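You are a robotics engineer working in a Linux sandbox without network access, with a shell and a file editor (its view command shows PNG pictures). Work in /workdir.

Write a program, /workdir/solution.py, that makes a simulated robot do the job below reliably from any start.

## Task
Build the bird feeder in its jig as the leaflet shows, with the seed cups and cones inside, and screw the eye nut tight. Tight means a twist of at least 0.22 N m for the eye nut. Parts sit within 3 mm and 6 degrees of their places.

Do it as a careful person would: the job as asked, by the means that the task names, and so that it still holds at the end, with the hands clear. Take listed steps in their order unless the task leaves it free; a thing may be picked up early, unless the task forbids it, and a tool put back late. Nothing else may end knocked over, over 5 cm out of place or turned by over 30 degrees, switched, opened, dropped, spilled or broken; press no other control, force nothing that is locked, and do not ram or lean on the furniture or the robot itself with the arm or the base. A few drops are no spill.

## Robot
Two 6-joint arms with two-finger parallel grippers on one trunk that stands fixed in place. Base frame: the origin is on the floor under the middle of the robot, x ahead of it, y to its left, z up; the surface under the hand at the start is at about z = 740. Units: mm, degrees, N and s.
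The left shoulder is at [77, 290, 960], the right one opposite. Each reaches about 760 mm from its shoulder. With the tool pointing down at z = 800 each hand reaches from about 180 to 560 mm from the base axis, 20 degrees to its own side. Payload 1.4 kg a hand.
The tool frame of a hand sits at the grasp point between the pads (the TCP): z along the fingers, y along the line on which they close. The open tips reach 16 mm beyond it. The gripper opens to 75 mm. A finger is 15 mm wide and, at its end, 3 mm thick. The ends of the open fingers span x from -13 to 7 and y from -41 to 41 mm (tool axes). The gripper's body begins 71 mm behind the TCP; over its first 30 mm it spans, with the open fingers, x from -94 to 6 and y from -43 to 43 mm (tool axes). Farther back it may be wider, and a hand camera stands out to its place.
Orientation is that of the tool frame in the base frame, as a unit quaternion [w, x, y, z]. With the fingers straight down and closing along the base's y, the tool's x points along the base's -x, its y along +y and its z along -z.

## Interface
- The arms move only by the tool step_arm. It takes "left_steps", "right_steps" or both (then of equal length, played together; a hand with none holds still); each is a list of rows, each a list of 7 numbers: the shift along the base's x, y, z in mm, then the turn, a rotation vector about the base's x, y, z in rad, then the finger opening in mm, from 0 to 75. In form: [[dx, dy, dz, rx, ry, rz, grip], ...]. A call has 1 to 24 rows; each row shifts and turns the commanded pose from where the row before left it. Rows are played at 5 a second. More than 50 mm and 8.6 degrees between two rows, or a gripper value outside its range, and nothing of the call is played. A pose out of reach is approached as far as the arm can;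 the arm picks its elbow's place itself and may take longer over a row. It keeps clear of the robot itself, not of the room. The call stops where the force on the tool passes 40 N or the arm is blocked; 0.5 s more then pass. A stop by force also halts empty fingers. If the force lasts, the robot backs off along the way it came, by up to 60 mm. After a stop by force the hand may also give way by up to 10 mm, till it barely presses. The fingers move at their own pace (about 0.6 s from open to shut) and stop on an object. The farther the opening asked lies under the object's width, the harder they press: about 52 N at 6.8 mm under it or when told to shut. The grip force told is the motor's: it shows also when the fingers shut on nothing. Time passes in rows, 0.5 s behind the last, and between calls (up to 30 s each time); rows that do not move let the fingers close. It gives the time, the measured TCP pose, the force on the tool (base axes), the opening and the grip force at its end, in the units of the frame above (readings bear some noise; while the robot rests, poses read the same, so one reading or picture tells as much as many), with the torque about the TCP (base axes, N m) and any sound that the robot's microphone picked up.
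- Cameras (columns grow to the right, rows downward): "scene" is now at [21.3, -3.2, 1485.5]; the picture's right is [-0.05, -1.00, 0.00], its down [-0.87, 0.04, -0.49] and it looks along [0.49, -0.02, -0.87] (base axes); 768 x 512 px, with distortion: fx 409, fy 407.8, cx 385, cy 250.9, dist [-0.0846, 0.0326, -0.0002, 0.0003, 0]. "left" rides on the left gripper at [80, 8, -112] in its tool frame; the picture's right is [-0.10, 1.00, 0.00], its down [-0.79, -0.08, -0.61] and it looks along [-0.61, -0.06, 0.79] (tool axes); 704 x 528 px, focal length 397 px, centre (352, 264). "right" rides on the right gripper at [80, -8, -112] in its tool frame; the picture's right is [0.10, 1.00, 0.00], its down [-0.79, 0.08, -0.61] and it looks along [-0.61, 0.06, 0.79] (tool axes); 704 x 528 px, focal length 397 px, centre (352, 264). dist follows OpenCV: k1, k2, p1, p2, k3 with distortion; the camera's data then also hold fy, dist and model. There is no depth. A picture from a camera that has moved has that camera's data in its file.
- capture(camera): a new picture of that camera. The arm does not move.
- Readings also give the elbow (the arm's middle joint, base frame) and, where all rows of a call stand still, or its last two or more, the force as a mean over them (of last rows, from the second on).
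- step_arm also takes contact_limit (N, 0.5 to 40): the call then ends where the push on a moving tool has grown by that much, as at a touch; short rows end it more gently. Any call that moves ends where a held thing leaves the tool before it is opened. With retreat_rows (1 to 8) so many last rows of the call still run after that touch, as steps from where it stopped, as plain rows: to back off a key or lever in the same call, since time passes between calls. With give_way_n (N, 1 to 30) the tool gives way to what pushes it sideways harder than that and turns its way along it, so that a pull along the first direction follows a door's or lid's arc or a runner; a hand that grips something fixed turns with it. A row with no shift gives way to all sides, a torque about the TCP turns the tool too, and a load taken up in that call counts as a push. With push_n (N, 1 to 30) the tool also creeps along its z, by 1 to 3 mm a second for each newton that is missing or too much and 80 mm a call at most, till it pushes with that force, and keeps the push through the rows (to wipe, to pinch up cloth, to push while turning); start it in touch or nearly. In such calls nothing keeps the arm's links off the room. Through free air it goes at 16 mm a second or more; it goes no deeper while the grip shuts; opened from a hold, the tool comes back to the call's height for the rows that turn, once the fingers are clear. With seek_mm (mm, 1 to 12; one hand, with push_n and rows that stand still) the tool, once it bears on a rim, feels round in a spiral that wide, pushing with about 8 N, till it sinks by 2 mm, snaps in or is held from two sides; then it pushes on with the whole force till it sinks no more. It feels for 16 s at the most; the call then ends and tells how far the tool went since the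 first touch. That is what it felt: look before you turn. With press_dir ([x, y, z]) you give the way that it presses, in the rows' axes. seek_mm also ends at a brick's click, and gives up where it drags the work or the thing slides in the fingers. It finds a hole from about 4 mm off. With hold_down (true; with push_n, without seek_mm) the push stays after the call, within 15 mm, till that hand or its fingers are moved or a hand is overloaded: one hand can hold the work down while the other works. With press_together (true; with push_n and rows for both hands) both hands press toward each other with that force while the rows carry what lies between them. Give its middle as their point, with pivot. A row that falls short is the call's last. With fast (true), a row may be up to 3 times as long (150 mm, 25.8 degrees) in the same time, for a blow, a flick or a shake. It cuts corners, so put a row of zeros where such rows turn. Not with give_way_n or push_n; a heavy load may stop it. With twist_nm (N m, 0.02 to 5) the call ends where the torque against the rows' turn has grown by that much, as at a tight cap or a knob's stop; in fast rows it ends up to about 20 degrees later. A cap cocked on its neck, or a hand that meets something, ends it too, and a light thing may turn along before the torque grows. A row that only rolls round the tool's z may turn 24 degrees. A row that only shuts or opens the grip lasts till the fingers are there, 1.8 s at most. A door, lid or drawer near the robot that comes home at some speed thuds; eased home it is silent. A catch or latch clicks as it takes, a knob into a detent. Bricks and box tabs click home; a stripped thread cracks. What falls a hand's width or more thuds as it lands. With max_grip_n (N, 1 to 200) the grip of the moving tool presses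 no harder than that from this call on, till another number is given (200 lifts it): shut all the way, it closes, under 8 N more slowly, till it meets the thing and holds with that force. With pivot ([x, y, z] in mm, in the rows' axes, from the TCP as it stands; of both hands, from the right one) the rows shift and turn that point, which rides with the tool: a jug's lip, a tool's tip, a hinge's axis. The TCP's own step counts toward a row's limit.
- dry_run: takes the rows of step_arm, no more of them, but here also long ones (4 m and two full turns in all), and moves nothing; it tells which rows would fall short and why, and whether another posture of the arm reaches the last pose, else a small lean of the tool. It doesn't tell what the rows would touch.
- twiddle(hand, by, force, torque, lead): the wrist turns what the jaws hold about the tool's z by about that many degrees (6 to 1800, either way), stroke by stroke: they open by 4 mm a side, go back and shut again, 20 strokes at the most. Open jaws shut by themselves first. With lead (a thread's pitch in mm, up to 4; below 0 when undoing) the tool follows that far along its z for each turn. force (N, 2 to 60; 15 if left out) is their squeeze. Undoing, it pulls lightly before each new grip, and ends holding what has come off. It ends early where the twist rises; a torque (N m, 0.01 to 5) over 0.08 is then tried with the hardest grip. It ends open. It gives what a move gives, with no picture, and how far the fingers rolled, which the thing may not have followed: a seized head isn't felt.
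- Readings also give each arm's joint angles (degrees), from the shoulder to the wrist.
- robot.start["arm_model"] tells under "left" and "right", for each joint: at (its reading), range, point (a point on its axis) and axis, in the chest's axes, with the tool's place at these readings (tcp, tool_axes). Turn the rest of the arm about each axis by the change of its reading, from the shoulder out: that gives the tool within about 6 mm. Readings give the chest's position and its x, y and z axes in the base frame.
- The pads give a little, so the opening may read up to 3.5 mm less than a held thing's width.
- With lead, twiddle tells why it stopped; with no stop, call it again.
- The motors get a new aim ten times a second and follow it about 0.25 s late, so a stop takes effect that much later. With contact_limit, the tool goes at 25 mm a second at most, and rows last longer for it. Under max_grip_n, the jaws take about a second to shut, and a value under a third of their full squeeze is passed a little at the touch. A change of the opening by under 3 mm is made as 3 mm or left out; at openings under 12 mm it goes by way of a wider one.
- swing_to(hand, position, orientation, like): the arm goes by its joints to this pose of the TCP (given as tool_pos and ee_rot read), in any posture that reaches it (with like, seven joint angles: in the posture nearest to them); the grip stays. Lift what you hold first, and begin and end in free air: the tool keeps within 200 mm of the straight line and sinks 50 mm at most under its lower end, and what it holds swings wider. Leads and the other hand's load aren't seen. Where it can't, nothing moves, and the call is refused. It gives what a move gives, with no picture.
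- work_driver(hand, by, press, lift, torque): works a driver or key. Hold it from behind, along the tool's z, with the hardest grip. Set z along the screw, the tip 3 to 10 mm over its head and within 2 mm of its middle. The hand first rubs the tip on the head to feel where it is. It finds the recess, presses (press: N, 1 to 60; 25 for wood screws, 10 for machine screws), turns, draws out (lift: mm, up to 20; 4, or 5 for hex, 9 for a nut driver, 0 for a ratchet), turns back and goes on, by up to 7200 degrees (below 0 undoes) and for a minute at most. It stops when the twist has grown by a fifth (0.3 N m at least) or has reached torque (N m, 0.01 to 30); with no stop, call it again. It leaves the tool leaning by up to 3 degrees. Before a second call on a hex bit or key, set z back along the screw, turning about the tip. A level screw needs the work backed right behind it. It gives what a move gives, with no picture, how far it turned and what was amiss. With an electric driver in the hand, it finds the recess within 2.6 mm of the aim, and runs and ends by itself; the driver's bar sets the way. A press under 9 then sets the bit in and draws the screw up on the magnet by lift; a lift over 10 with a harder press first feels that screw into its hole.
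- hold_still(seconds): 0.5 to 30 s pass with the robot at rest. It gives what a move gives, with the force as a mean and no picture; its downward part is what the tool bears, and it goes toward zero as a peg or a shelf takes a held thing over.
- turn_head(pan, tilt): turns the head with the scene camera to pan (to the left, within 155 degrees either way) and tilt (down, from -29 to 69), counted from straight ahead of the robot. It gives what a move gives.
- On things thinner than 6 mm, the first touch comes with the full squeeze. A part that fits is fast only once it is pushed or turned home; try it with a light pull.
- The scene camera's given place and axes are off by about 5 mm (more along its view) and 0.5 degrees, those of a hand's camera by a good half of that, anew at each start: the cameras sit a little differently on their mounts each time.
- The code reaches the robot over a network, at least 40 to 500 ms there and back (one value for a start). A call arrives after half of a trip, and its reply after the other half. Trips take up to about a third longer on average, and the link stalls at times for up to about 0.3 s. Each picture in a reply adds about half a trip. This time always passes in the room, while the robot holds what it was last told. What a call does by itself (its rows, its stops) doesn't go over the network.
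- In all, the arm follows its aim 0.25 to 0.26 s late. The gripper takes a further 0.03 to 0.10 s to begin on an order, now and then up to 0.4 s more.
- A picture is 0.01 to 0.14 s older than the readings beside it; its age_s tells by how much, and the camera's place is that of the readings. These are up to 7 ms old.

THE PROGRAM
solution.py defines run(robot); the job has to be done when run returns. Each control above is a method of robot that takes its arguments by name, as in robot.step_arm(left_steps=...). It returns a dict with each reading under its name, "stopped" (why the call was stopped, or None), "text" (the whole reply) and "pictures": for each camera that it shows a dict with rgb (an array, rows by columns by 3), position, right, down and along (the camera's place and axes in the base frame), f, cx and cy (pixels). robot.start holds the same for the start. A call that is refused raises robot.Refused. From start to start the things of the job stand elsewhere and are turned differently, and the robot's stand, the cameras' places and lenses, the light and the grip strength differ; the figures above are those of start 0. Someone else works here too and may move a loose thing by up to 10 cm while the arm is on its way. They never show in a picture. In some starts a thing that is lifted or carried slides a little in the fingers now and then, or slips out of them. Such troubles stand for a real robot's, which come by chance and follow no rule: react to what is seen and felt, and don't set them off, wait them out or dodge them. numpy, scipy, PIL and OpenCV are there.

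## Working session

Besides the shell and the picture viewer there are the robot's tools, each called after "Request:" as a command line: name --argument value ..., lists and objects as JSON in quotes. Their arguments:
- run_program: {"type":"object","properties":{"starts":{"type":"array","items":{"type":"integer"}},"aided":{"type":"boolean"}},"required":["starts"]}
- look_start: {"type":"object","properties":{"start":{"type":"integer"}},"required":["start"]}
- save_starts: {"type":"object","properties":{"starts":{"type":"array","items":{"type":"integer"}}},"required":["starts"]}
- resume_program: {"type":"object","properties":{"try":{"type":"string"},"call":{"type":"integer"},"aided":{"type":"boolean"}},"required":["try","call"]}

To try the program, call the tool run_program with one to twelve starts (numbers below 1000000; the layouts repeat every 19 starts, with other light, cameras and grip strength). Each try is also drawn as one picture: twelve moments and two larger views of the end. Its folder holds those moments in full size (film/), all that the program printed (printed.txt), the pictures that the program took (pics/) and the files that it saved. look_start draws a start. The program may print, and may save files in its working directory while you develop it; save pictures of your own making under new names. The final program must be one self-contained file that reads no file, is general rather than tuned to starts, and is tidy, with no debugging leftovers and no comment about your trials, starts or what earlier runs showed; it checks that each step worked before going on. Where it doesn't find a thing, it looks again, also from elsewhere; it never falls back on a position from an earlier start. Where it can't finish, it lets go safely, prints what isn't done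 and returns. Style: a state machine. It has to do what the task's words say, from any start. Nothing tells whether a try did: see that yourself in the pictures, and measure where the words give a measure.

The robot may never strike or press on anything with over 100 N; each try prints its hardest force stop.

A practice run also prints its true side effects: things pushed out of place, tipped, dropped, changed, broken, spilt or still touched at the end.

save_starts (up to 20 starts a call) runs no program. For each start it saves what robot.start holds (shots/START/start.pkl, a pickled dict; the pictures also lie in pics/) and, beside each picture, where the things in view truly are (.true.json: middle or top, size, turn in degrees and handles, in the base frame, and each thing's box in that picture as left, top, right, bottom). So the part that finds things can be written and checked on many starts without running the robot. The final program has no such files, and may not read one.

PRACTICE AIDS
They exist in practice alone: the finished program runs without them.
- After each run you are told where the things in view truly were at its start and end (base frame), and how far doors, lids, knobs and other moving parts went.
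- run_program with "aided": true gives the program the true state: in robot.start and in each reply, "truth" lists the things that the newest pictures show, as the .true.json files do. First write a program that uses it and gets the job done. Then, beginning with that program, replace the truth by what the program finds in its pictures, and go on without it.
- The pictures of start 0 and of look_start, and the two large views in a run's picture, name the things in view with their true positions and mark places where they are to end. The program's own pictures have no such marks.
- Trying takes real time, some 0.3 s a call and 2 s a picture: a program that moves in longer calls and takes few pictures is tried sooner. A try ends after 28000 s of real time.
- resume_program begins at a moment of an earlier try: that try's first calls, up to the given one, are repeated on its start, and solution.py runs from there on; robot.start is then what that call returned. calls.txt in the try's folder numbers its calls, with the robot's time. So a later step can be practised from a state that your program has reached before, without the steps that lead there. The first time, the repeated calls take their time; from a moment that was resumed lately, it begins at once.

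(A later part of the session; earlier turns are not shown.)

```bash
cd /workdir; cat src/a_head.py src/b_shapes.py src/c_arm.py src/d_kit.py
```

```text
"""Builds the bird feeder in its jig, step by step as the leaflet shows."""
import copy
import heapq
import itertools
from dataclasses import dataclass
from functools import cached_property, lru_cache

import cv2
import numpy as np
from scipy.sparse.csgraph import dijkstra
from scipy.spatial import ConvexHull, cKDTree
from scipy.spatial.transform import Rotation

HANDS = ("left", "right")
X, Y, Z = np.eye(3)
RNG = np.random.default_rng(1)
SPHERE = Rotation.random(120, random_state=1).apply(Z)


# ---------------------------------------------------------------- poses (4 x 4, mm)

def unit(v):
    return v / np.maximum(np.linalg.norm(v, axis=-1, keepdims=True), 1e-9)


def rotation(vector):
    return cv2.Rodrigues(np.asarray(vector, float))[0]


def rotation_vector(matrix):
    return Rotation.from_matrix(matrix).as_rotvec()


def frame(position=(0, 0, 0), axes=None):
    pose = np.eye(4)
    pose[:3, 3] = position
    if axes is not None:
        pose[:3, :3] = axes
    return pose


def shift(x=0.0, y=0.0, z=0.0):
    return frame((x, y, z))


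def turn(axis, degrees):
    return frame(axes=rotation(axis * np.radians(degrees)))


def inverse(pose):
    return frame(-pose[:3, :3].T @ pose[:3, 3], pose[:3, :3].T)


def apply(pose, points):
    return points @ pose[:3, :3].T + pose[:3, 3]


def moved(pose, offset):
    return frame(pose[:3, 3] + offset, pose[:3, :3])


def nudged(pose, twist):
    """The pose shifted by twist[:3] and turned by twist[3:] about its own origin (base axes)."""
    return frame(pose[:3, 3] + twist[:3], rotation(twist[3:]) @ pose[:3, :3])


def twist_between(start, end):
    return np.r_[end[:3, 3] - start[:3, 3], rotation_vector(end[:3, :3] @ start[:3, :3].T)]


def gap(a, b):
    """Distance (mm) and angle (degrees) between two poses."""
    twist = twist_between(a, b)
    return np.linalg.norm(twist[:3]), np.degrees(np.linalg.norm(twist[3:]))


def unspun(pose, like):
    """The pose, turned about its own z to be nearest to another."""
    relative = pose[:3, :3].T @ like[:3, :3]
    return pose @ turn(Z, np.degrees(np.arctan2(relative[1, 0] - relative[0, 1], relative[0, 0] + relative[1, 1])))


def spread(mm, degrees):
    """Covariance of a twist."""
    return np.diag(np.r_[np.ones(3) * mm, np.radians(np.ones(3) * degrees)] ** 2)


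def skew(v):
    return np.array([[0, -v[2], v[1]], [v[2], 0, -v[0]], [-v[1], v[0], 0]])


def lever(offset):
    """Maps a twist about one point to the same motion about a point that far off."""
    matrix = np.eye(6)
    matrix[:3, 3:] = -skew(offset)
    return matrix


# ---------------------------------------------------------------- solids

class Convex:
    """The convex hull of some points, with its face planes and edges."""

    def __init__(self, points):
        hull = ConvexHull(np.asarray(points, float))
        self.corners = hull.points[hull.vertices]
        planes = np.unique(hull.equations.round(6), axis=0)
        self.normals, self.offsets = planes[:, :3], planes[:, 3]
        self.centre = (self.corners.min(0) + self.corners.max(0)) / 2
        self.radius = np.linalg.norm(self.corners - self.centre, axis=1).max()
        self.triangles = hull.points[hull.simplices]
        self.edges = []
        for i, neighbours in enumerate(hull.neighbors):
            for k, j in enumerate(neighbours):
                first, second = hull.equations[i, :3], hull.equations[j, :3]
                if j > i and first @ second < 0.9999:
                    self.edges.append((*np.delete(self.triangles[i], k, 0), first, second))

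    def planes_within(self, whole):
        """The face planes; as a cut in another solid, less those where it opens to the outside."""
        planes = np.c_[self.normals, self.offsets]
        if whole is self:
            return planes
        on_face = abs(self.normals @ self.corners.T + self.offsets[:, None]) < 0.01
        beyond = on_face @ self.corners / on_face.sum(1, keepdims=True) + 0.2 * self.normals
        return planes[(beyond @ whole.normals.T + whole.offsets).max(1) < 0]

    def span(self, origin, rays):
        """Where the rays enter and leave."""
        slope = rays @ self.normals.T + 1e-12
        reach = -(self.normals @ origin + self.offsets) / slope
        return np.where(slope < 0, reach, -np.inf).max(1), np.where(slope > 0, reach, np.inf).min(1)


def box(xs, ys, zs):
    return Convex(list(itertools.product(xs, ys, zs)))


def slab(outline, half):
    """An outline in x and z, with a thickness along y."""
    return Convex([(x, y, z) for x, z in outline for y in (-half, half)])


def lathe(profile, pose=np.eye(4), sides=24):
    """A solid of revolution about z, from (radius, height) pairs."""
    angles = np.arange(sides) * 2 * np.pi / sides
    return Convex(apply(pose, np.array([(r * np.cos(a), r * np.sin(a), z) for r, z in profile for a in angles])))


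def rod(radius, zs, pose=np.eye(4), sides=16):
    return lathe([(radius, z) for z in zs], pose, sides)


def hoop(radius, wire, height):
    """The pieces of a ring that stands in the plane of x and z."""
    cuts = [[(np.cos(a) * (radius + wire * np.cos(b)), wire * np.sin(b), height + np.sin(a) * (radius + wire * np.cos(b)))
             for b in np.arange(14) * np.pi / 7] for a in np.arange(19) * np.pi / 9]
    return [Convex(a + b) for a, b in zip(cuts, cuts[1:])]


def both(half):
    return -half, half


class Shape:
    """A union of convex pieces, each given as (solid, cuts taken out of it...)."""

    def __init__(self, *pieces, spacing=1.5):
        self.pieces = [piece if isinstance(piece, tuple) else (piece,) for piece in pieces]
        self.corners = np.vstack([piece[0].corners for piece in self.pieces])
        self.centre = (self.corners.min(0) + self.corners.max(0)) / 2
        self.radius = np.linalg.norm(self.corners - self.centre, axis=1).max()
        self.spacing = spacing
        self._outline = self._skin = None
        planes = [solid.planes_within(piece[0]) for piece in self.pieces for solid in piece]
        self.faces = max(map(len, planes))
        self.planes = np.float32([np.resize(each, (self.faces, 4)) for each in planes]).transpose(1, 0, 2).reshape(-1, 4)
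        self.first_solids = np.cumsum([0] + [len(piece) for piece in self.pieces[:-1]])
        self.is_cut = np.array([[k > 0] for piece in self.pieces for k in range(len(piece))])

    def distance(self, points):
        """How far each point is outside the shape, at the least."""
        if not len(points):
            return np.zeros(0)
        if len(points) > 3000:
            return np.concatenate([self.distance(some) for some in np.array_split(points, len(points) // 2000 + 1)])
        heights = self.planes[:, :3] @ points.T.astype(np.float32) + self.planes[:, 3:]
        distances = heights.reshape(self.faces, len(self.is_cut), len(points)).max(0)
        if len(self.is_cut) > len(self.pieces):
            distances = np.maximum.reduceat(np.where(self.is_cut, 1e-3 - distances, distances), self.first_solids)
        return distances.min(0)

    def cast(self, origin, rays):
        """How far each unit ray goes before it meets the shape."""
        depth = np.full(len(rays), np.inf)
        for solid, *cuts in self.pieces:
            near = rays_near(origin, rays, solid.centre, solid.radius)
            if not len(near):
                continue
            enter, leave = solid.span(origin, rays[near])
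            hit = leave > np.maximum(enter, 0)
            near, enter, leave = near[hit], enter[hit], leave[hit]
            spans = [cut.span(origin, rays[near]) for cut in cuts]
            for start, end in spans * 2:
                enter = np.where((start - 0.01 < enter) & (enter < end), end, enter)
            depth[near] = np.minimum(depth[near], np.where(enter < leave - 0.01, enter, np.inf))
        return depth

    @property
    def outline(self):
        """Points along the edges: place, tangent, way out, two face normals, whether round, length."""
        if self._outline is None:
            rows = []
            for piece in self.pieces:
                for solid in piece:
                    for a, b, first, second in solid.edges:
                        smooth = first @ second > 0.88
                        if smooth and solid is not piece[0]:
                            continue
                        length = np.linalg.norm(b - a)
                        count = int(length / self.spacing + 0.77) or 1
                        rows += [[*(a + (b - a) * (k + 0.5) / count), *((b - a) / length), *first, *second,
                                  smooth, length / count] for k in range(count)]
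            rows = np.array(rows)
            place, tangent, first, second = (rows[:, k:k + 3] for k in (0, 3, 6, 9))
            smooth = rows[:, 12] > 0
            angles = (np.arange(24)[:, None, None] + 0.37) * np.pi / 12
            around = np.cos(angles) * first + np.sin(angles) * np.cross(tangent, first)
            outside = self.distance((place + 0.2 * around).reshape(-1, 3)).reshape(24, -1) > 0
            share = outside.sum(0)
            keep = np.where(smooth, abs(share - 12) <= 3, (share % 24 > 0) & (abs(share - 12) > 1))
            out = unit((around * outside[..., None]).sum(0))
            first, second = (normal * np.sign((normal * out).sum(1, keepdims=True) + 1e-9) for normal in (first, second))
            self._outline = [column[keep] for column in (place, tangent, out, first, second, smooth, rows[:, 13],
                                                         (np.arange(len(rows)) * 0.6180339887) % 1)]
        return self._outline

    @cached_property
    def wire(self):
        """Points along the edges of the uncut pieces, some 15 mm apart."""
        points = np.vstack([np.linspace(a, b, int(np.linalg.norm(b - a) / 15) + 2)
                            for piece in self.pieces for a, b, *_ in piece[0].edges])
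        return np.unique(points.round(3), axis=0)

    @property
    def skin(self):
        """Points all over the surface, a few mm apart."""
        if self._skin is None:
            points = [self.outline[0]]
            for piece in self.pieces:
                for a, b, c in piece[0].triangles:
                    count = int(np.linalg.norm(np.cross(b - a, c - a)) / (4 * self.spacing ** 2))
                    weights = (np.arange(count)[:, None] * (0.7548776662, 0.5698402910) + 0.5) % 1
                    weights = np.where(weights.sum(1, keepdims=True) > 1, 1 - weights, weights)
                    points.append(a + weights @ np.array([b - a, c - a]))
            points = np.vstack(points)
            points = points[abs(self.distance(points)) < 0.1]
            self._skin = points[np.unique((points / (2 * self.spacing)).round(), axis=0, return_index=True)[1]]
        return self._skin


def rays_near(origin, rays, centre, radius):
    offset = centre - origin
    square = offset @ offset - radius ** 2
    return np.arange(len(rays)) if square <= 0 else np.flatnonzero(rays @ offset > np.sqrt(square))



# ---------------------------------------------------------------- the arms' geometry

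UPPER_ARM, FOREARM, FOREARM_BEND, WRIST_LINK = 264.0, 252.24, 13.76, 74.0
TCP_FROM_WRIST = np.array([44.0, 0.0, 166.3])
LOWEST = np.array([-140.0, -80.0, 23.0, -85.0, 8.0, -114.0])
HIGHEST = np.array([165.0, 110.0, 165.0, 85.0, 172.0, 114.0])
SIDE = {"left": -1, "right": 1}
AJAR, EMPTY = 14, 1.5


def arm_base(hand):
    return np.array([60.0, -300.0 * SIDE[hand], 960.1])


def joint_frames(hand, q):
    """The frame behind each joint, and last that of the tool."""
    side = SIDE[hand]
    steps = (frame(arm_base(hand)) @ turn(Z, side * q[0]),
             shift(20) @ turn(Y, q[1]),
             shift(z=UPPER_ARM) @ turn(Y, q[2] - FOREARM_BEND),
             shift(z=FOREARM) @ turn(Y, q[3] + FOREARM_BEND),
             shift(z=WRIST_LINK) @ turn(X, side * (q[4] - 90)),
             turn(Z, side * q[5]),
             frame(TCP_FROM_WRIST))
    return np.array(list(itertools.accumulate(steps, np.matmul)))


def tool_pose(hand, q):
    return joint_frames(hand, q)[-1]


def jacobian(hand, q):
    """The tool's twist for one degree of each joint."""
    frames = joint_frames(hand, q)
    axes = frames[range(6), :3, (2, 1, 1, 1, 0, 2)] * np.array([SIDE[hand], 1, 1, 1, SIDE[hand], SIDE[hand]])[:, None]
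    return np.vstack([np.cross(axes, frames[6, :3, 3] - frames[:6, :3, 3]).T, axes.T]) * np.pi / 180


def joints_for(hand, poses):
    """The joint angles that give these tool poses; beyond its reach the elbow's angle runs out of range."""
    side, axes = SIDE[hand], poses[..., :3, :3]
    wrist = poses[..., :3, 3] - axes @ TCP_FROM_WRIST - arm_base(hand)
    yaw = np.arctan2(wrist[..., 1], wrist[..., 0])
    cos, sin = np.cos(yaw)[..., None], np.sin(yaw)[..., None]
    ahead, across = cos * axes[..., 0, :] + sin * axes[..., 1, :], cos * axes[..., 1, :] - sin * axes[..., 0, :]
    pitch = np.arctan2(ahead[..., 2], axes[..., 2, 2]) % (2 * np.pi)
    out = np.hypot(wrist[..., 0], wrist[..., 1]) - 20 - WRIST_LINK * np.sin(pitch)
    up = wrist[..., 2] - WRIST_LINK * np.cos(pitch)
    fold = (out ** 2 + up ** 2 - UPPER_ARM ** 2 - FOREARM ** 2) / (2 * UPPER_ARM * FOREARM)
    elbow = np.arccos(fold.clip(-1, 1))
    shoulder = np.arctan2(out, up) - np.arctan2(FOREARM * np.sin(elbow), UPPER_ARM + FOREARM * np.cos(elbow))
    q = np.degrees(np.stack([side * yaw, shoulder, elbow, pitch - shoulder - elbow,
                             -side * np.arcsin(across[..., 2].clip(-1, 1)),
                             side * np.arctan2(across[..., 0], across[..., 1])], -1))
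    q[..., 2] -= 100 * np.maximum(fold - 1, 0)
    return q + (0, 0, FOREARM_BEND, -FOREARM_BEND, 90, 0)


def slack(q):
    """Degrees to the nearest joint limit."""
    return np.minimum(q - LOWEST, HIGHEST - q).min(-1)


def read_pose(reply, hand):
    return frame(reply[hand + "_tool_pos"], Rotation.from_quat(np.roll(reply[hand + "_ee_rot"], -1)).as_matrix())


def picture_pose(picture):
    axes = Rotation.from_matrix(np.array([picture[k] for k in ("right", "down", "along")]).T).as_matrix()
    return frame(picture["position"], axes)


FINGER = ((16.1, -2.7, 5.1, 0.1, 2.6), (14.1, -6.0, 5.6, 0, 3.0), (-2.1, -20.9, 5.7, 0.2, 5.8), (-11.9, -30.0, 5.8, 0.9, 7.6),
          (-26.0, -42.2, 5.8, 1.7, 13.4), (-34.5, -52.9, 5.9, 2.8, 19.5), (-44.2, -66.6, 5.9, 4.6, 28.6))


def finger(sign, opening):
    """The pieces of one finger, from its cross-sections: z, back, front, inner face, outer face."""
    return [Convex([(x, sign * (opening / 2 + y), z) for z, back, front, *faces in pair for x in (back, front) for y in faces])
            for pair in zip(FINGER, FINGER[1:])]


PALM = [box((-97, 9), both(48), (-104, -68)), box((-94, 6), both(45), (-68, -56)), rod(32, (-200, -104), shift(-44), 10)]
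HAND_CAMERA = [box((-20, 80), both(14), (-129, -114)),
               Convex(apply(shift(80, 0, -112) @ turn(Y, -38), box(both(14), both(23), (-24, 2)).corners))]


@lru_cache(None)
def gripper(opening, camera=True):
    ends = [box(xs, sign * (opening / 2 + np.array(ys)), zs) for sign in (-1, 1)
            for xs, ys, zs in (((-9.5, 6), (0, 3), (4, 16)), ((-91, 6), (4.6, 30), (-56, -44)))]
    return Shape(*finger(-1, opening), *finger(1, opening), *ends, *PALM, *HAND_CAMERA * camera, spacing=3)


BALLS = ([(1, (0, 0, z), 45) for z in (90, 150, 210)] + [(2, (0, 0, 0), 60)]
         + [(2, (-58 * (1 - k), 0, 14 + 238 * k), 44) for k in np.linspace(0, 1, 7)]
         + [(3, (0, 0, 50), 42), (3, (-55, 0, WRIST_LINK), 42), (4, (0, 0, 0), 40)])
BALL_LINKS, BALL_PLACES, BALL_RADII = (np.array(column) for column in zip(*BALLS))
ROBOT_STAND, ROUND_STAND = (
    Shape(box((-70, 166 + pad), both(425 + pad), (760, 860 + pad / 2)), rod(45 + pad, (860, 1560), shift(-40)),
          *[rod(50 + pad, (860, 1010), shift(*arm_base(hand)[:2])) for hand in HANDS]) for pad in (0, 14))


def ball_centres(hand, q):
    """The middles of the balls that stand for the arm's links."""
    frames = joint_frames(hand, q)[BALL_LINKS]
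    return np.einsum("nij,nj->ni", frames[:, :3, :3], BALL_PLACES) + frames[:, :3, 3]


# ---------------------------------------------------------------- the kit; its origin is the middle of the base's top

TABLE_HEIGHT = 740.0
MAT_TOP, TABLE_TOP, ROD_TOP, ROOF_PITCH = -30.0, -38.0, 146.7, 22.0
NUT_HOME, EYE = 133.6, 28.7
SIGNS = (-1, 1)


def roof(x):
    return 107.0 - abs(x) * np.tan(np.radians(ROOF_PITCH))


def on_roof(x):
    return shift(x, 0, roof(x)) @ turn(Y, np.sign(x) * ROOF_PITCH)


def mirrored(*outline):
    return [(sign * x, z) for sign in SIGNS for x, z in outline]


BASE = Shape(
    (box(both(70.1), both(95.1), (-20, 0)),
     *[box(both(20.2), (s * 71.8, s * 84.2), (-18, 0)) for s in SIGNS],
     *[rod(15.3, (-15, 0), shift(s * 32), 32) for s in SIGNS],
     *[box((s * 45, s * 70.1), (t * 39.8, t * 50.2), (-15.1, -4.7)) for s in SIGNS for t in SIGNS]),
    rod(2.9, (0, ROD_TOP)), *[rod(2.9, (0, 15.7), shift(0, s * 45)) for s in SIGNS])
JIG_AND_RACKS = Shape(
    box(both(78.2), both(103.1), (MAT_TOP, -20)),
    *[(box((s * 50.2, s * 78.2), (t * 75.1, t * 103.1), (-20, -12)),
       box((s * 50.2, s * 70.1), (t * 75.1, t * 95.1), (-20, -12))) for s in SIGNS for t in SIGNS],
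    box((-35.3, 115.3), (-215.8, -134.2), (MAT_TOP, -14)),
    *[box((x - 5, x + 5), (122, 400), (MAT_TOP, -22)) for x in (-15, 95)],
    *[box((x - 3.9, x + 3.9), (125, 284.6), (MAT_TOP, -22)) for x in (-145.5, -110.5)],
    *[box((x - 8, x + 8), (-375, -235), (MAT_TOP, -20)) for x in (0, 80)],
    *[box((x - 8, x + 8), (y + t * 3.5, y + t * 9.7), (-20, -11)) for x in (0, 80) for y in (-255, -305) for t in SIGNS],
    *[rod(2.5, (MAT_TOP, -16), shift(-115, y)) for y in (-160.3, -230.3)])
MAT = Shape(box((-190, 149.7), both(409.7), (TABLE_TOP, MAT_TOP)), spacing=4)
TABLE = Shape(box((-220, 500), both(900), (TABLE_TOP - 100, TABLE_TOP)))
LEAFLET = Shape(box((165, 400), (-330, 330), (TABLE_TOP, 40)), box((200, 400), (-330, 330), (40, 130)),
                box((240, 400), (-330, 330), (130, 260)))

TURNED = [turn(Z, angle) for angle in (0, 180)]
ROUND = [turn(Z, angle) for angle in range(0, 360, 15)]


def pinches(points, width, cost=0.0, axes=np.eye(4), depths=(0, 6, 10)):
    """Places where the pads can take a part, closing along y of the given axes."""
    return [(shift(*point) @ axes, width, cost + 0.02 * abs(point[0]), depths) for point in points]


@dataclass(eq=False)
class Kind:
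    """One kind of part: its shape, the turns that leave it alike, how it can be held and how it can lie."""
    name: str
    shape: Shape
    twins: list
    pinches: list
    rests: list
    tones: tuple
    squeeze: float = 200

    @property
    def long(self):
        return self.shape.radius > 50

    @property
    def round(self):
        return len(self.twins) >= len(ROUND)

    @cached_property
    def template(self):
        """A few points on the edges (place, direction, face normals, whether round), and a few inside."""
        place, tangent, _, first, second, smooth, length, _ = self.shape.outline
        chosen = RNG.choice(len(place), 130, p=length / length.sum())
        direction = np.where(smooth[:, None], unit(first + second), tangent)
        inner = RNG.uniform(self.shape.corners.min(0), self.shape.corners.max(0), (600, 3))
        inner = inner[self.shape.distance(inner) < -1.5][:24]
        return *[column[chosen].astype(np.float32) for column in (place, direction, first, second)], smooth[chosen], inner

    @cached_property
    def grasps(self):
        """Poses of the tool in the part's frame, with the width held and how poor the hold is."""
        found = []
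        for pinch, width, cost, depths in self.pinches:
            for depth, lean, flip in itertools.product(depths, range(0, 360, 10), TURNED):
                pose = pinch @ turn(Y, lean) @ flip @ shift(2.5 - 0.2 * depth, 0, -depth)
                if gripper(width + 2).distance(apply(inverse(pose), self.shape.skin)).min() > 0:
                    found.append((pose, width, cost + 0.1 * depth))
        return [np.array(column) for column in zip(*found)]


# Tones: red over green and green over blue (as logarithms, less those of the mat), and how busy the texture is,
# each as a mean and a spread.
WOOD = (((0.37, 0.44, 0.05), (0.06, 0.06, 0.1)),)
RED = (((0.97, 0.2, 0.03), (0.15, 0.1, 0.1)),)
GREEN = (((-0.37, 0.35, 0.03), (0.1, 0.08, 0.1)),)
SEEDS = (((0.28, 0.5, 0.11), (0.06, 0.08, 0.05)),)
PAPER = (((0.13, 0.19, 0.03), (0.06, 0.08, 0.04)), ((0.21, 0.41, 0.035), (0.04, 0.06, 0.02)))
STEEL = (((0.08, 0.1, 0.15), (0.1, 0.12, 0.08)), ((0.19, 0.24, 0.07), (0.05, 0.06, 0.06)))
BACKGROUND = (((0.26, 0.39, 0.01), (0.035, 0.04, 0.02)), ((0, 0, 0.01), (0.04, 0.05, 0.02)))

ACROSS = turn(X, 90)
PERCH = Kind("perch", Shape(box(both(33), both(5), both(5))),
             [turn(X, angle) @ end for angle in range(0, 360, 90) for end in TURNED],
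             pinches([(x, 0, 0) for x in (5, 12, 18, 24)], 10, depths=(6, 10, 14))
             + pinches([(x, 0, 0) for x in (1, 8)], 10, 0.3, turn(Y, 5), (10, 15)), [np.eye(4)], WOOD)
CUP = Kind("seed cup", Shape(rod(15.1, (0, 36), sides=24), spacing=1), ROUND,
           pinches([(0, 0, z) for z in (22, 28)], 30, depths=(3, 8)), [np.eye(4), turn(Y, 90)], PAPER, 25)
CONE = Kind("cone", Shape(lathe([(13.3, 0), (17.2, 7), (18.5, 17), (17.8, 29), (14.8, 41), (10, 50), (4, 54)]), spacing=1), ROUND,
            pinches([(0, 0, 20)], 36, depths=(2, 6)), [np.eye(4), turn(Y, 100)], SEEDS, 25)
GABLE = Kind("gable", Shape(
    (box(both(72), both(6), (0, 24.4)), *[box((s * 58.5, s * 65.7), both(6), (11.6, 24.4)) for s in SIGNS]),
    box(both(20), both(6), (-16, 0)),
    *[slab(mirrored(*pair), 6) for pair in (((58.5, 24.4), (39.9, 29.2)), ((39.9, 29.2), (32, 43.3)),
                                            ((32, 43.3), (35.9, 59.4)))],
    (slab(mirrored((35.9, 59.4), (56, 73.7), (56, roof(56)), (7.7, roof(7.7))), 6), box(both(7.7), both(6), (85.2, 104))),
    *[rod(2.9, (0, 9.1), on_roof(s * x)) for s in SIGNS for x in (19.4, 50)]), TURNED,
    pinches([(0, 0, 72), (0, 0, 55), (24, 0, 80), (42, 0, 78), (20, 0, 45), (45, 0, 13)], 12, depths=(0, 6))
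    + pinches([(0, 0, -8)], 40, 2, turn(Z, 90), (6, 10)), [ACROSS], WOOD)
RAIL = Kind("side rail", Shape((box(both(94), both(3), both(13)),
                                *[box((s * 71.2, s * 85), both(3), (-13, -5.2)) for s in SIGNS])), TURNED,
            pinches([(x, 0, 4) for x in (0, 15, 28, 42, 56)], 6) + pinches([(x, 0, 0) for x in (0, 50)], 26, 2, ACROSS, (10, 13)),
            [ACROSS, np.eye(4), turn(X, 180)], RED)
BEAM = Kind("ridge beam", Shape((box(both(94), both(7), both(12)), box(both(3.5), both(3.5), both(12)),
                                 *[box((s * 71.3, s * 84.8), both(7), (-12, -6.4)) for s in SIGNS])), TURNED,
            pinches([(x, 0, 3) for x in (0, 16, 30, 44, 58)], 14) + pinches([(x, 0, 0) for x in (0, 25, 50)], 24, 2, ACROSS, (6, 10)),
            [np.eye(4), ACROSS, turn(X, 180)], WOOD)
SLAT = Kind("roof slat", Shape((box(both(100), both(16), both(3.5)), *[rod(3.5, both(3.5), shift(s * 78)) for s in SIGNS])),
            [end @ face for end in TURNED for face in (np.eye(4), turn(X, 180))],
            pinches([(x, 0, 0) for x in (0, 20, 38, 55)], 32, depths=(8, 11, 13, 14.3)), [np.eye(4)], GREEN)
BOARD = Kind("ridge board", Shape((Convex([(x, y, z) for x in both(100) for y, z in mirrored((15, 0), (15, 12), (12, 15))]),
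                                   Convex([(x, y, z) for x in both(100) for y, z in mirrored((15, 0), (0, 6))]),
                                   box(both(3.6), both(3.6), (0, 15)))), TURNED,
             pinches([(x, 0, 6) for x in (0, 18, 36, 54, 72)], 30, depths=(7, 10, 12)), [np.eye(4), turn(X, 180), ACROSS], RED)
BEAD = Kind("spacer", Shape((rod(11.1, both(5.1), sides=24), rod(3.4, both(5.1))), spacing=1),
            [spin @ face for spin in ROUND for face in (np.eye(4), turn(X, 180))],
            pinches([(0, 0, 0)], 22, depths=(8, 11, 13)), [np.eye(4), ACROSS], WOOD)
NUT = Kind("eye nut", Shape((rod(10.5, (0, 14.2), sides=24), rod(3.6, (0, 8))), *hoop(12.5, 3.4, EYE), spacing=1), TURNED,
           pinches([(0, 0, 38)], 7, depths=(2,)) + pinches([(0, 0, EYE)], 32, 1, turn(Z, 90), (8, 12))
           + [pinch for angle in range(0, 180, 30) for pinch in pinches([(0, 0, 7)], 21, 0, turn(Z, angle), (8, 11))],
           [np.eye(4), turn(X, 104.5)], STEEL)

RACKED = ([(PERCH, shift(-127.7, 142 + 42 * k, -17), 0) for k in range(4)]
          + [(SLAT, shift(40, 142 + 60 * k, -18.5), 0) for k in range(4)]
          + [(GABLE, shift(40, y, -14), 16) for y in (-150, -200)]
          + [(RAIL, shift(40, y, -7), 9) for y in (-255, -305)])
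LOOSE = (CUP, CUP, CONE, CONE, BEAM, BOARD, BEAD, NUT)


@dataclass(eq=False)
class Seat:
    """A part's place in the feeder, and the way it goes in.

    The gates are the distances short of home at which something has to enter; the nose is the point that enters first,
    or the middle of two that lie the reach to either side. It may be let go at one of the stops, rolled by one of the rolls.
    """
    kind: Kind
    pose: np.ndarray
    way: np.ndarray
    gates: tuple
    nose: tuple
    reach: float = 0.0
    stops: tuple = (0,)
    rolls: tuple = (0,)
    spins: tuple = (0,)

    @property
    def travel(self):
        return self.gates[0]


ALONG = turn(Z, 90)
LEAFLET_STEPS = (
    [Seat(PERCH, shift(s * 81, t * 45, -10), -s * X, (22,), (-s * 33, 0, 0), stops=(0, 8, 13)) for s in (1, -1) for t in SIGNS],
    [Seat(CUP, shift(s * 32, 0, -15), -Z, (15,), (0, 0, 0), stops=(0, 7)) for s in (1, -1)],
    [Seat(CONE, shift(0, s * 45), -Z, (15.7,), (0, 0, 0)) for s in SIGNS],
    [Seat(GABLE, shift(0, s * 78), -Z, (16,), (0, 0, -16), 20) for s in (1, -1)],
    [Seat(RAIL, shift(s * 62.1, 0, 16.8) @ ALONG, -Z, (12.6, 7.8), (0, 0, -5.2), 78, (0, 4)) for s in (1, -1)],
    [Seat(BEAM, shift(0, 0, 91.6) @ ALONG, -Z, (67.1, 24.3, 5.6), (0, 0, -12), 78, (0, 15))],
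    [Seat(SLAT, on_roof(x) @ shift(z=3.5) @ ALONG, -on_roof(x)[:3, 2], (9.1,), (0, 0, -3.5), 78, (0, 3.5, 6.2),
          (0, 6, 11) if x > 0 else (0,)) for x in (50, 19.4, -19.4, -50)],
    [Seat(BOARD, shift(0, 0, 108.5) @ ALONG, -Z, (32.2,), (0, 0, 6), stops=(0, 8))],
    [Seat(BEAD, shift(0, 0, 128.5), -Z, (23.2,), (0, 0, -5.1), stops=(0, 6, 12))],
    [Seat(NUT, shift(0, 0, ROD_TOP - 6), -Z, (6,), (0, 0, 0), spins=range(0, 180, 15))])
```

```bash
cd /workdir; cat src/e_drive.py src/f_vision.py
```

```text
# ---------------------------------------------------------------- driving the arms

DEAD_BAND = np.array([0.14, 0.27, 0.32, 0.58, 0.52, 0.52])
STIFFNESS = np.array([6, 7.5, 7, 0.25, 0.2, 0.17])
QUIVER = DEAD_BAND * np.array([[1, 1, -1, 1, 1, 1], [-1, 1, -1, 1, -1, -1], [-1, -1, 1, -1, -1, -1], [1, -1, 1, -1, 1, 1]])


class Trouble(Exception):
    """A move could not be made, or did not end as it should."""


def nominal_mount(hand):
    """The hand's camera in the tool frame."""
    place = np.array([80.0, -8.0 * SIDE[hand], -112.0])
    along = unit(np.array([0, 0, -9.0]) - place)
    right = unit(np.cross(along, Z))
    return frame(place, np.array([right, np.cross(along, right), along]).T)


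class Arm:
    """One arm: its readings, and a Kalman filter for how far it truly stands from them.

    The filter holds the joints' offsets, their drift with posture, a shift of the arm's base and a twist of the tool.
    """

    DRIFT = np.array([0.12, 0.15, 0.2, 0.3, 0.3, 0.25])

    def __init__(self, hand, reply):
        self.hand, self.mount = hand, nominal_mount(hand)
        self.state = np.zeros(21)
        self.cov = np.diag(np.r_[1, 1, 1.2, 2.2, 2.5, 2.2, self.DRIFT, 8, 8, 1, 1, 1, 1, np.radians([0.3] * 3)] ** 2)
        self.q = self.aim = joints_for(hand, read_pose(reply, hand))
        self.told_mount = inverse(read_pose(reply, hand)) @ picture_pose(reply["pictures"][hand])
        self.grip = 75.0
        self.read(reply)

    def read(self, reply):
        self.width = reply[self.hand + "_grip_width"]
        self.force, self.moment = np.array(reply[self.hand + "_wrist_force"]), np.array(reply[self.hand + "_moment"])
        self.stands_at(read_pose(reply, self.hand))

    def stands_at(self, reading):
        q = joints_for(self.hand, reading)
        kept = np.exp(-(abs(q - self.q).clip(0, 1) * 0.2 + np.linalg.norm(q - self.q) / 60))
        fade = np.r_[np.ones(6), kept, np.ones(9)]
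        self.state *= fade
        self.cov *= np.outer(fade, fade)
        self.cov[6:12, 6:12] += np.diag((1 - kept ** 2) * self.DRIFT ** 2)
        self.q = q

    @property
    def offsets(self):
        return self.state[:6] + self.state[6:12]

    def pose_at(self, q):
        return moved(tool_pose(self.hand, q + self.offsets), self.state[12:15]) @ nudged(np.eye(4), self.state[15:])

    @property
    def pose(self):
        return self.pose_at(self.q)

    def joints(self, poses):
        """The readings at which the tool truly has these poses."""
        bare = shift(*-self.state[12:15]) @ poses @ inverse(nudged(np.eye(4), self.state[15:]))
        return joints_for(self.hand, bare) - self.offsets

    def strain(self, point, force):
        """How far the joints' aims must lie beyond them for this force (N) to act at the point."""
        rows = lever(point - self.pose[:3, 3]) @ jacobian(self.hand, self.q)
        return force @ rows[:3] * 0.18 / np.pi / STIFFNESS

    def camera(self):
        """The camera's pose, its covariance, and how it depends on the filter's state."""
        tool, joints = self.pose, jacobian(self.hand, self.q + self.offsets)
        camera = tool @ self.mount
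        rows = lever(camera[:3, 3] - tool[:3, 3]) @ np.hstack([joints, joints, np.eye(6, 3), np.kron(np.eye(2), tool[:3, :3])])
        return camera, rows @ self.cov @ rows.T + spread(0.12, 0.03), rows

    def learn(self, pose, cov):
        """Takes in where a picture has shown the camera to be."""
        camera, before, rows = self.camera()
        gain = self.cov @ rows.T @ np.linalg.inv(before)
        self.state += gain @ twist_between(camera, pose)
        self.cov -= gain @ (before - cov) @ gain.T


class Drive:
    """Sends the arms along paths of joint angles, and makes up for what the joints' friction holds back."""

    def __init__(self, robot):
        self.robot = robot
        self.arms = [Arm(hand, robot.start) for hand in HANDS]

    def other(self, arm):
        return self.arms[1 - self.arms.index(arm)]

    def step(self, arm, twists, **options):
        rows = [[*map(float, twist), float(arm.grip)] for twist in twists]
        reply = self.robot.step_arm(**{arm.hand + "_steps": rows}, **options)
        for each in self.arms:
            each.read(reply)
        return reply

    def play(self, arm, aims, **options):
        """Gives the joints these aims, one a row."""
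        aims = np.clip(aims, LOWEST - 2.5, HIGHEST + 2.5)
        commands = [tool_pose(arm.hand, q) for q in (arm.aim, *aims)]
        twists = []
        for twist in map(twist_between, commands, commands[1:]):
            count = int(max(np.linalg.norm(twist[:3]) / 49, np.degrees(np.linalg.norm(twist[3:])) / 8.5)) + 1
            twists += [twist / count] * count
        for first in range(0, len(twists), 24):
            reply = self.step(arm, twists[first:first + 24], **options)
            if reply["stopped"] or "out of reach" in reply["text"]:
                arm.aim = arm.q
                raise Trouble(reply["stopped"] or "a pose was out of reach")
        arm.aim = aims[-1]

    def follow(self, arm, path, **options):
        """Plays a path of postures through free air, leading each joint by its dead band."""
        postures = np.vstack([arm.q, *path, path[-1]])
        leads = [arm.aim - arm.q]
        for change in np.diff(postures, axis=0):
            leads.append(np.where(abs(change) > 0.02, np.sign(change) * DEAD_BAND, leads[-1].clip(-DEAD_BAND, DEAD_BAND)))
        self.play(arm, (postures + leads)[1:], **options)

    def sweep(self, arm, postures, pace=38.0):
        """Goes through the postures, on straight lines of the joints, with a gentle start and end."""
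        corners = np.vstack([arm.q, *postures])
        fine = np.vstack([np.linspace(a, b, 40)[1:] for a, b in zip(corners, corners[1:])])
        tools = [tool_pose(arm.hand, q) for q in np.vstack([arm.q, fine])]
        spent = np.cumsum([max(mm / pace, degrees / 6.5, 1e-6) for mm, degrees in map(gap, tools, tools[1:])])
        count = int(spent[-1]) + 4
        speed = np.minimum(np.minimum(np.arange(1, count + 1), np.arange(count, 0, -1)) / 3, 1)
        times = np.cumsum(speed) / speed.sum() * spent[-1]
        self.follow(arm, np.array([np.interp(times, np.r_[0, spent], np.r_[first, column])
                                   for first, column in zip(arm.q, fine.T)]).T)

    def line(self, arm, *goals, pace=5.0, **options):
        """Moves the tool through the goals on straight lines, by at most pace mm a row."""
        poses = []
        for start, goal in zip((arm.pose, *goals), goals):
            twist, (mm, degrees) = twist_between(start, goal), gap(start, goal)
            count = int(max(mm, 2 * degrees) / pace) + 1
            poses += [nudged(start, twist * (k + 1) / count) for k in range(count)]
        self.follow(arm, arm.joints(np.array(poses)), **options)

    def glide(self, arm, goal, rows=2, strain=0.0, **options):
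        """Moves the aims to the goal while they quiver less and less, so that friction holds no joint back."""
        end = arm.joints(goal) + strain
        sizes = np.r_[np.linspace(1.5, 1.2, rows + 2), 1.1, 1.0, 0.9, 0.8, 0.7, 0.5, 0, 0]
        shares = np.minimum(np.arange(1, len(sizes) + 1) / rows, 1)[:, None]
        self.play(arm, arm.aim + shares * (end - arm.aim) + sizes[:, None] * np.resize(QUIVER, (len(sizes), 6)), **options)

    def settle(self, arm, goal, rows=2):
        """Glides to a goal in free air, after which the joints stand at their aims."""
        self.glide(arm, goal, rows)
        arm.aim = (arm.q + arm.aim) / 2

    def relax(self, arm):
        self.play(arm, [arm.q] * 2)

    def set_grip(self, arm, opening, **options):
        arm.grip = float(np.clip(opening, 0, 75))
        self.step(arm, np.zeros((1, 6)), **options)

# ---------------------------------------------------------------- seeing

@dataclass(eq=False)
class Body:
    """A rigid thing: its shape, its pose, the covariance of that pose, and whether its edges are looked for."""
    shape: Shape
    pose: np.ndarray
    cov: np.ndarray = None
    traced: bool = True


class View:
    """One picture, as from a pinhole camera whose pose is x right, y down, z along."""

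    BINS = 8

    def __init__(self, picture):
        self.focal = np.array([picture["f"], picture.get("fy", picture["f"])], float)
        self.middle = np.array([picture["cx"], picture["cy"]], float)
        image = np.ascontiguousarray(picture["rgb"]).astype(np.float32)
        if "dist" in picture:
            matrix = np.array([[self.focal[0], 0, self.middle[0]], [0, self.focal[1], self.middle[1]], [0, 0, 1]])
            image = cv2.undistort(image, matrix, np.array(picture["dist"], float))
        self.rgb = image
        self.size = np.array(image.shape[1::-1])
        self.pose = self.told = picture_pose(picture)
        self.cov = None
        self.channels = cv2.GaussianBlur(image @ np.float32([[0.33, 0.9, -0.45], [0.34, -0.9, -0.45], [0.33, 0, 0.9]]),
                                         (0, 0), 0.7)
        self._maps = {}

    def project(self, points):
        local = (points - self.pose[:3, 3]) @ self.pose[:3, :3]
        return local[..., :2] / np.maximum(local[..., 2:], 1e-3) * self.focal + self.middle

    def rays(self, pixels):
        flat = (np.atleast_2d(pixels) - self.middle) / self.focal
        return unit(np.c_[flat, np.ones(len(flat))] @ self.pose[:3, :3].T)

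    def on_plane(self, pixels, height):
        rays = self.rays(pixels)
        return self.pose[:3, 3] + rays * ((height - self.pose[2, 3]) / rays[:, 2:])

    def inside(self, pixels, margin=4):
        return ((pixels > margin) & (pixels < self.size - margin)).all(-1)

    def pixel_motion(self, points):
        """How the points' pixels move as the points move: n x 2 x 3."""
        local = (points - self.pose[:3, 3]) @ self.pose[:3, :3]
        axes = self.pose[:3, :3].T
        return (axes[None, :2] - (local[:, :2] / local[:, 2:])[:, :, None] * axes[2]) \
            * (self.focal[None, :, None] / local[:, 2, None, None])

    def sample(self, image, pixels):
        if not pixels.size:
            return np.zeros((*pixels.shape[:-1], image.shape[2]), np.float32)
        flat = pixels.reshape(-1, pixels.shape[-2], 2).astype(np.float32) if pixels.ndim > 2 \
            else pixels[:, None].astype(np.float32)
        return cv2.remap(image, flat, None, cv2.INTER_LINEAR, borderMode=cv2.BORDER_REPLICATE) \
            .reshape(*pixels.shape[:-1], -1)

    def edge_map(self, blur):
        """For each edge direction, how much edge lies near each pixel (0 to 255), less what is common there."""
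        if not self._maps:
            smooth = cv2.GaussianBlur(self.channels, (0, 0), 0.7)
            gx, gy = cv2.Sobel(smooth, cv2.CV_32F, 1, 0, scale=0.125), cv2.Sobel(smooth, cv2.CV_32F, 0, 1, scale=0.125)
            ones = np.ones(3, np.float32)
            xx, yy, xy = (gx * gx) @ ones, (gy * gy) @ ones, (gx * gy) @ ones
            contrast = np.sqrt(xx + yy) / (smooth[..., 0] + 25)
            contrast = np.maximum(contrast - 0.8 * cv2.GaussianBlur(np.minimum(contrast, 0.04), (0, 0), 3), 0)
            strength = contrast / (contrast + 0.02)
            angle = np.arctan2(2 * xy, xx - yy)
            self._maps[0] = [np.uint8(255 * strength * np.maximum(np.cos(angle - 2 * np.pi * k / self.BINS), 0) ** 3)
                             for k in range(self.BINS)]
        if blur not in self._maps:
            self._maps[blur] = np.array([cv2.GaussianBlur(layer, (0, 0), blur) for layer in self._maps[0]])
        return self._maps[blur]

    def edge_scores(self, points, bins, blur):
        """For each set of edge points, how much edge of their directions lies there."""
        return self.edge_at(self.project(points), bins, blur).mean(-1)

    def edge_at(self, pixels, bins, blur):
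        column, row = ((pixels[..., k] + 0.5).astype(int).clip(0, self.size[k] - 1) for k in (0, 1))
        return self.edge_map(blur)[bins, row, column] * np.float32(blur ** 0.5 / 255)


def in_sight(eye, points, bodies):
    """Which of the points none of the bodies hides from the eye."""
    depth = np.linalg.norm(points - eye, axis=1)
    rays, seen = (points - eye) / depth[:, None], np.ones(len(points), bool)
    for body in bodies:
        near = rays_near(eye, rays, apply(body.pose, body.shape.centre), body.shape.radius)
        near = near[seen[near]]
        if len(near):
            axes = body.pose[:3, :3]
            seen[near] = body.shape.cast((eye - body.pose[:3, 3]) @ axes, rays[near] @ axes) > depth[near] - 0.2
    return seen


def shown_edges(view, bodies, traced, pitch):
    """The edge points of the traced bodies that the view should show, some pitch pixels apart: place, tangent, owner."""
    eye, columns = view.pose[:3, 3], [np.zeros((0, 10))]
    for index, body in enumerate(bodies):
        if body.traced if traced is None else body in traced:
            place, tangent, out, first, second, smooth, length, rank = body.shape.outline
            sight = place - (eye - body.pose[:3, 3]) @ body.pose[:3, :3]
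            seen = length * np.linalg.norm(np.cross(tangent, sight), axis=1) * view.focal[0] / (sight ** 2).sum(1)
            keep = (rank * pitch < seen) & (~smooth | ((first * sight).sum(1) * (second * sight).sum(1) < 0))
            keep &= view.inside(view.project(apply(body.pose, place)))
            columns.append(np.c_[place[keep], tangent[keep], np.full(keep.sum(), index),
                                 apply(body.pose, place[keep] + 0.3 * out[keep])])
    table = np.vstack(columns)
    table = table[in_sight(eye, table[:, 7:], bodies)]
    return table[:, :3], table[:, 3:6], table[:, 6].astype(int)


class Trace:
    """The model edges that a view should show, as points in their bodies' frames."""

    def __init__(self, view, bodies, traced=None, pitch=4.0, edges=None):
        self.view, self.bodies = view, bodies
        self.place, self.tangent, self.owner = edges or shown_edges(view, bodies, traced, pitch)
        self.update()

    def update(self):
        poses = np.array([body.pose for body in self.bodies])[self.owner]
        self.points = np.einsum("nij,nj->ni", poses[:, :3, :3], self.place) + poses[:, :3, 3]
        self.pixels = self.view.project(self.points)
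        self.motion = self.view.pixel_motion(self.points)
        self.along = unit(np.einsum("nij,njk,nk->ni", self.motion, poses[:, :3, :3], self.tangent))
        self.across = self.along[:, ::-1] * (-1, 1)

    def of(self, bodies):
        return np.isin(self.owner, [i for i, body in enumerate(self.bodies) if body in bodies])

    def bins(self):
        return (np.arctan2(self.across[:, 1], self.across[:, 0]) / np.pi * View.BINS).round().astype(int) % View.BINS

    def jacobian(self, origin):
        """Pixel motion for a twist of the points about the origin: n x 2 x 6."""
        return np.concatenate([self.motion, np.cross((self.points - origin)[:, None], self.motion)], axis=2)

    def measure(self, reach):
        """Finds the picture's edges across each model edge: their offsets and how clear they are."""
        steps = np.arange(-reach - 2, reach + 3)
        grid = self.pixels[:, None] + steps[:, None] * self.across[:, None]
        profile = sum(self.view.sample(self.view.channels, grid + k * self.along[:, None]) for k in (-1.5, 0, 1.5)) / 3
        slope = np.linalg.norm(profile[:, 2:] - profile[:, :-2], axis=2) / 2
        before, here, after = slope[:, :-2], slope[:, 1:-1], slope[:, 2:]
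        contrast = np.maximum(here - 0.6, 0) / (profile[:, 2:-2, 0] + 25)
        self.clarity = np.where((here >= before) & (here > after), contrast ** 2 / (contrast ** 2 + 0.018 ** 2), 0)
        self.offsets = steps[2:-2] + 0.5 * (after - before) / np.maximum(2 * here - before - after, 1e-6)
        self.anchor, self.normal = self.pixels.copy(), self.across.copy()
        return self

    def match(self, width):
        """For each point, the offset to the likeliest edge and the weight that it deserves."""
        offsets = self.offsets - ((self.pixels - self.anchor) * self.normal).sum(1)[:, None]
        likely = self.clarity * np.exp(-0.5 * (offsets / width) ** 2)
        rows, best = np.arange(len(offsets)), likely.argmax(1)
        return offsets[rows, best], likely[rows, best] ** 2 / (likely.sum(1) + 0.05)

    def support(self, bodies=None):
        """How well the picture's edges bear the model out (0 to 1), and over how many points."""
        chosen = np.ones(len(self.owner), bool) if bodies is None else self.of(bodies)
        if not chosen.any():
            return 0.0, 0
        return self.match(1.0)[1][chosen].mean(), int(chosen.sum())


def search(traces, movers, origin, cov, count=1500):
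    """The twist about the origin, drawn from cov, that lays the movers' edges best on those of the pictures."""
    root = np.linalg.cholesky(cov + 1e-12 * np.eye(6))
    sets = []
    for trace in traces:
        chosen = np.flatnonzero(trace.of(movers))
        if len(chosen) > 5:
            chosen = chosen[np.linspace(0, len(chosen) - 1, min(len(chosen), 260)).astype(int)]
            sets.append((trace.view, trace.pixels[chosen].astype(np.float32),
                         (trace.jacobian(origin)[chosen] @ root).reshape(-1, 6).astype(np.float32), trace.bins()[chosen]))
    if not sets:
        return np.zeros(6)
    stacked = np.vstack([motion for _, _, motion, _ in sets])
    values, vectors = np.linalg.eigh(2 * stacked.T @ stacked / len(stacked))
    draws = np.vstack([np.zeros(6), 1.2 * RNG.standard_normal((count, 6))])
    widest = np.sqrt(values[-1])
    for blur in [b for b in (8, 4) if widest > 1.5 * b] + [2, 2, 1, 1]:
        score = -0.002 * (draws ** 2).sum(1)
        for view, pixels, motion, bins in sets:
            tried = pixels + (draws.astype(np.float32) @ motion.T).reshape(len(draws), -1, 2)
            score += view.edge_at(tried, bins, blur).sum(1) * 2 / len(stacked)
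        best = draws[np.argsort(-score)[:count // 40]]
        step = 1 / np.sqrt(values / (0.5 * blur) ** 2 + 4)
        draws = np.vstack([best, np.repeat(best, 20, 0) + (RNG.standard_normal((20 * len(best), 6)) * step) @ vectors.T])
    return root @ best[0]


def adjust(traces, free, widths=(3, 2, 1.4, 1, 0.8, 0.8), ties=(), priors=None):
    """Moves the free views and bodies till the edges agree; returns the covariance of each.

    A tie (a, b, pose of b in a, covariance) holds two of them together.
    """
    slots = {item: slice(6 * k, 6 * k + 6) for k, item in enumerate(free)}
    priors = priors or {item: item.pose for item in free}
    for trace in traces:
        trace.update()
    traces = [trace for trace in traces if len(trace.owner)]
    for trace in traces:
        trace.measure(int(2.5 * widths[0]) + 1)
    for width in widths:
        information, pull = 1e-9 * np.eye(6 * len(free)), np.zeros(6 * len(free))
        for item, slot in slots.items():
            if item.cov is not None:
                weight = np.linalg.inv(item.cov)
                information[slot, slot] += weight
                pull[slot] += weight @ twist_between(item.pose, priors[item])
        for a, b, relative, cov in ties:
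            rows = np.zeros((6, len(pull)))
            rows[:, slots[b]] = np.eye(6)
            if a in slots:
                rows[:, slots[a]] = -lever(b.pose[:3, 3] - a.pose[:3, 3])
            weighted = rows.T @ np.linalg.inv(cov)
            information += weighted @ rows
            pull += weighted @ twist_between(b.pose, a.pose @ relative)
        for trace in traces:
            offset, weight = trace.match(width)
            rows, across = np.zeros((len(offset), len(pull))), np.einsum("ni,nij->nj", trace.normal, trace.motion)
            for item, slot in slots.items():
                chosen, sign = (slice(None), -1) if item is trace.view else (trace.of([item]), 1)
                rows[chosen, slot] = sign * np.c_[across[chosen], np.cross(trace.points[chosen] - item.pose[:3, 3], across[chosen])]
            weighted = rows.T * (weight / width ** 2)
            information += weighted @ rows
            pull += weighted @ offset
        cov = np.linalg.inv(information)
        step = cov @ pull
        for item, slot in slots.items():
            item.pose = nudged(item.pose, step[slot])
        for trace in traces:
            trace.update()
    return {item: cov[slot, slot] for item, slot in slots.items()}
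```

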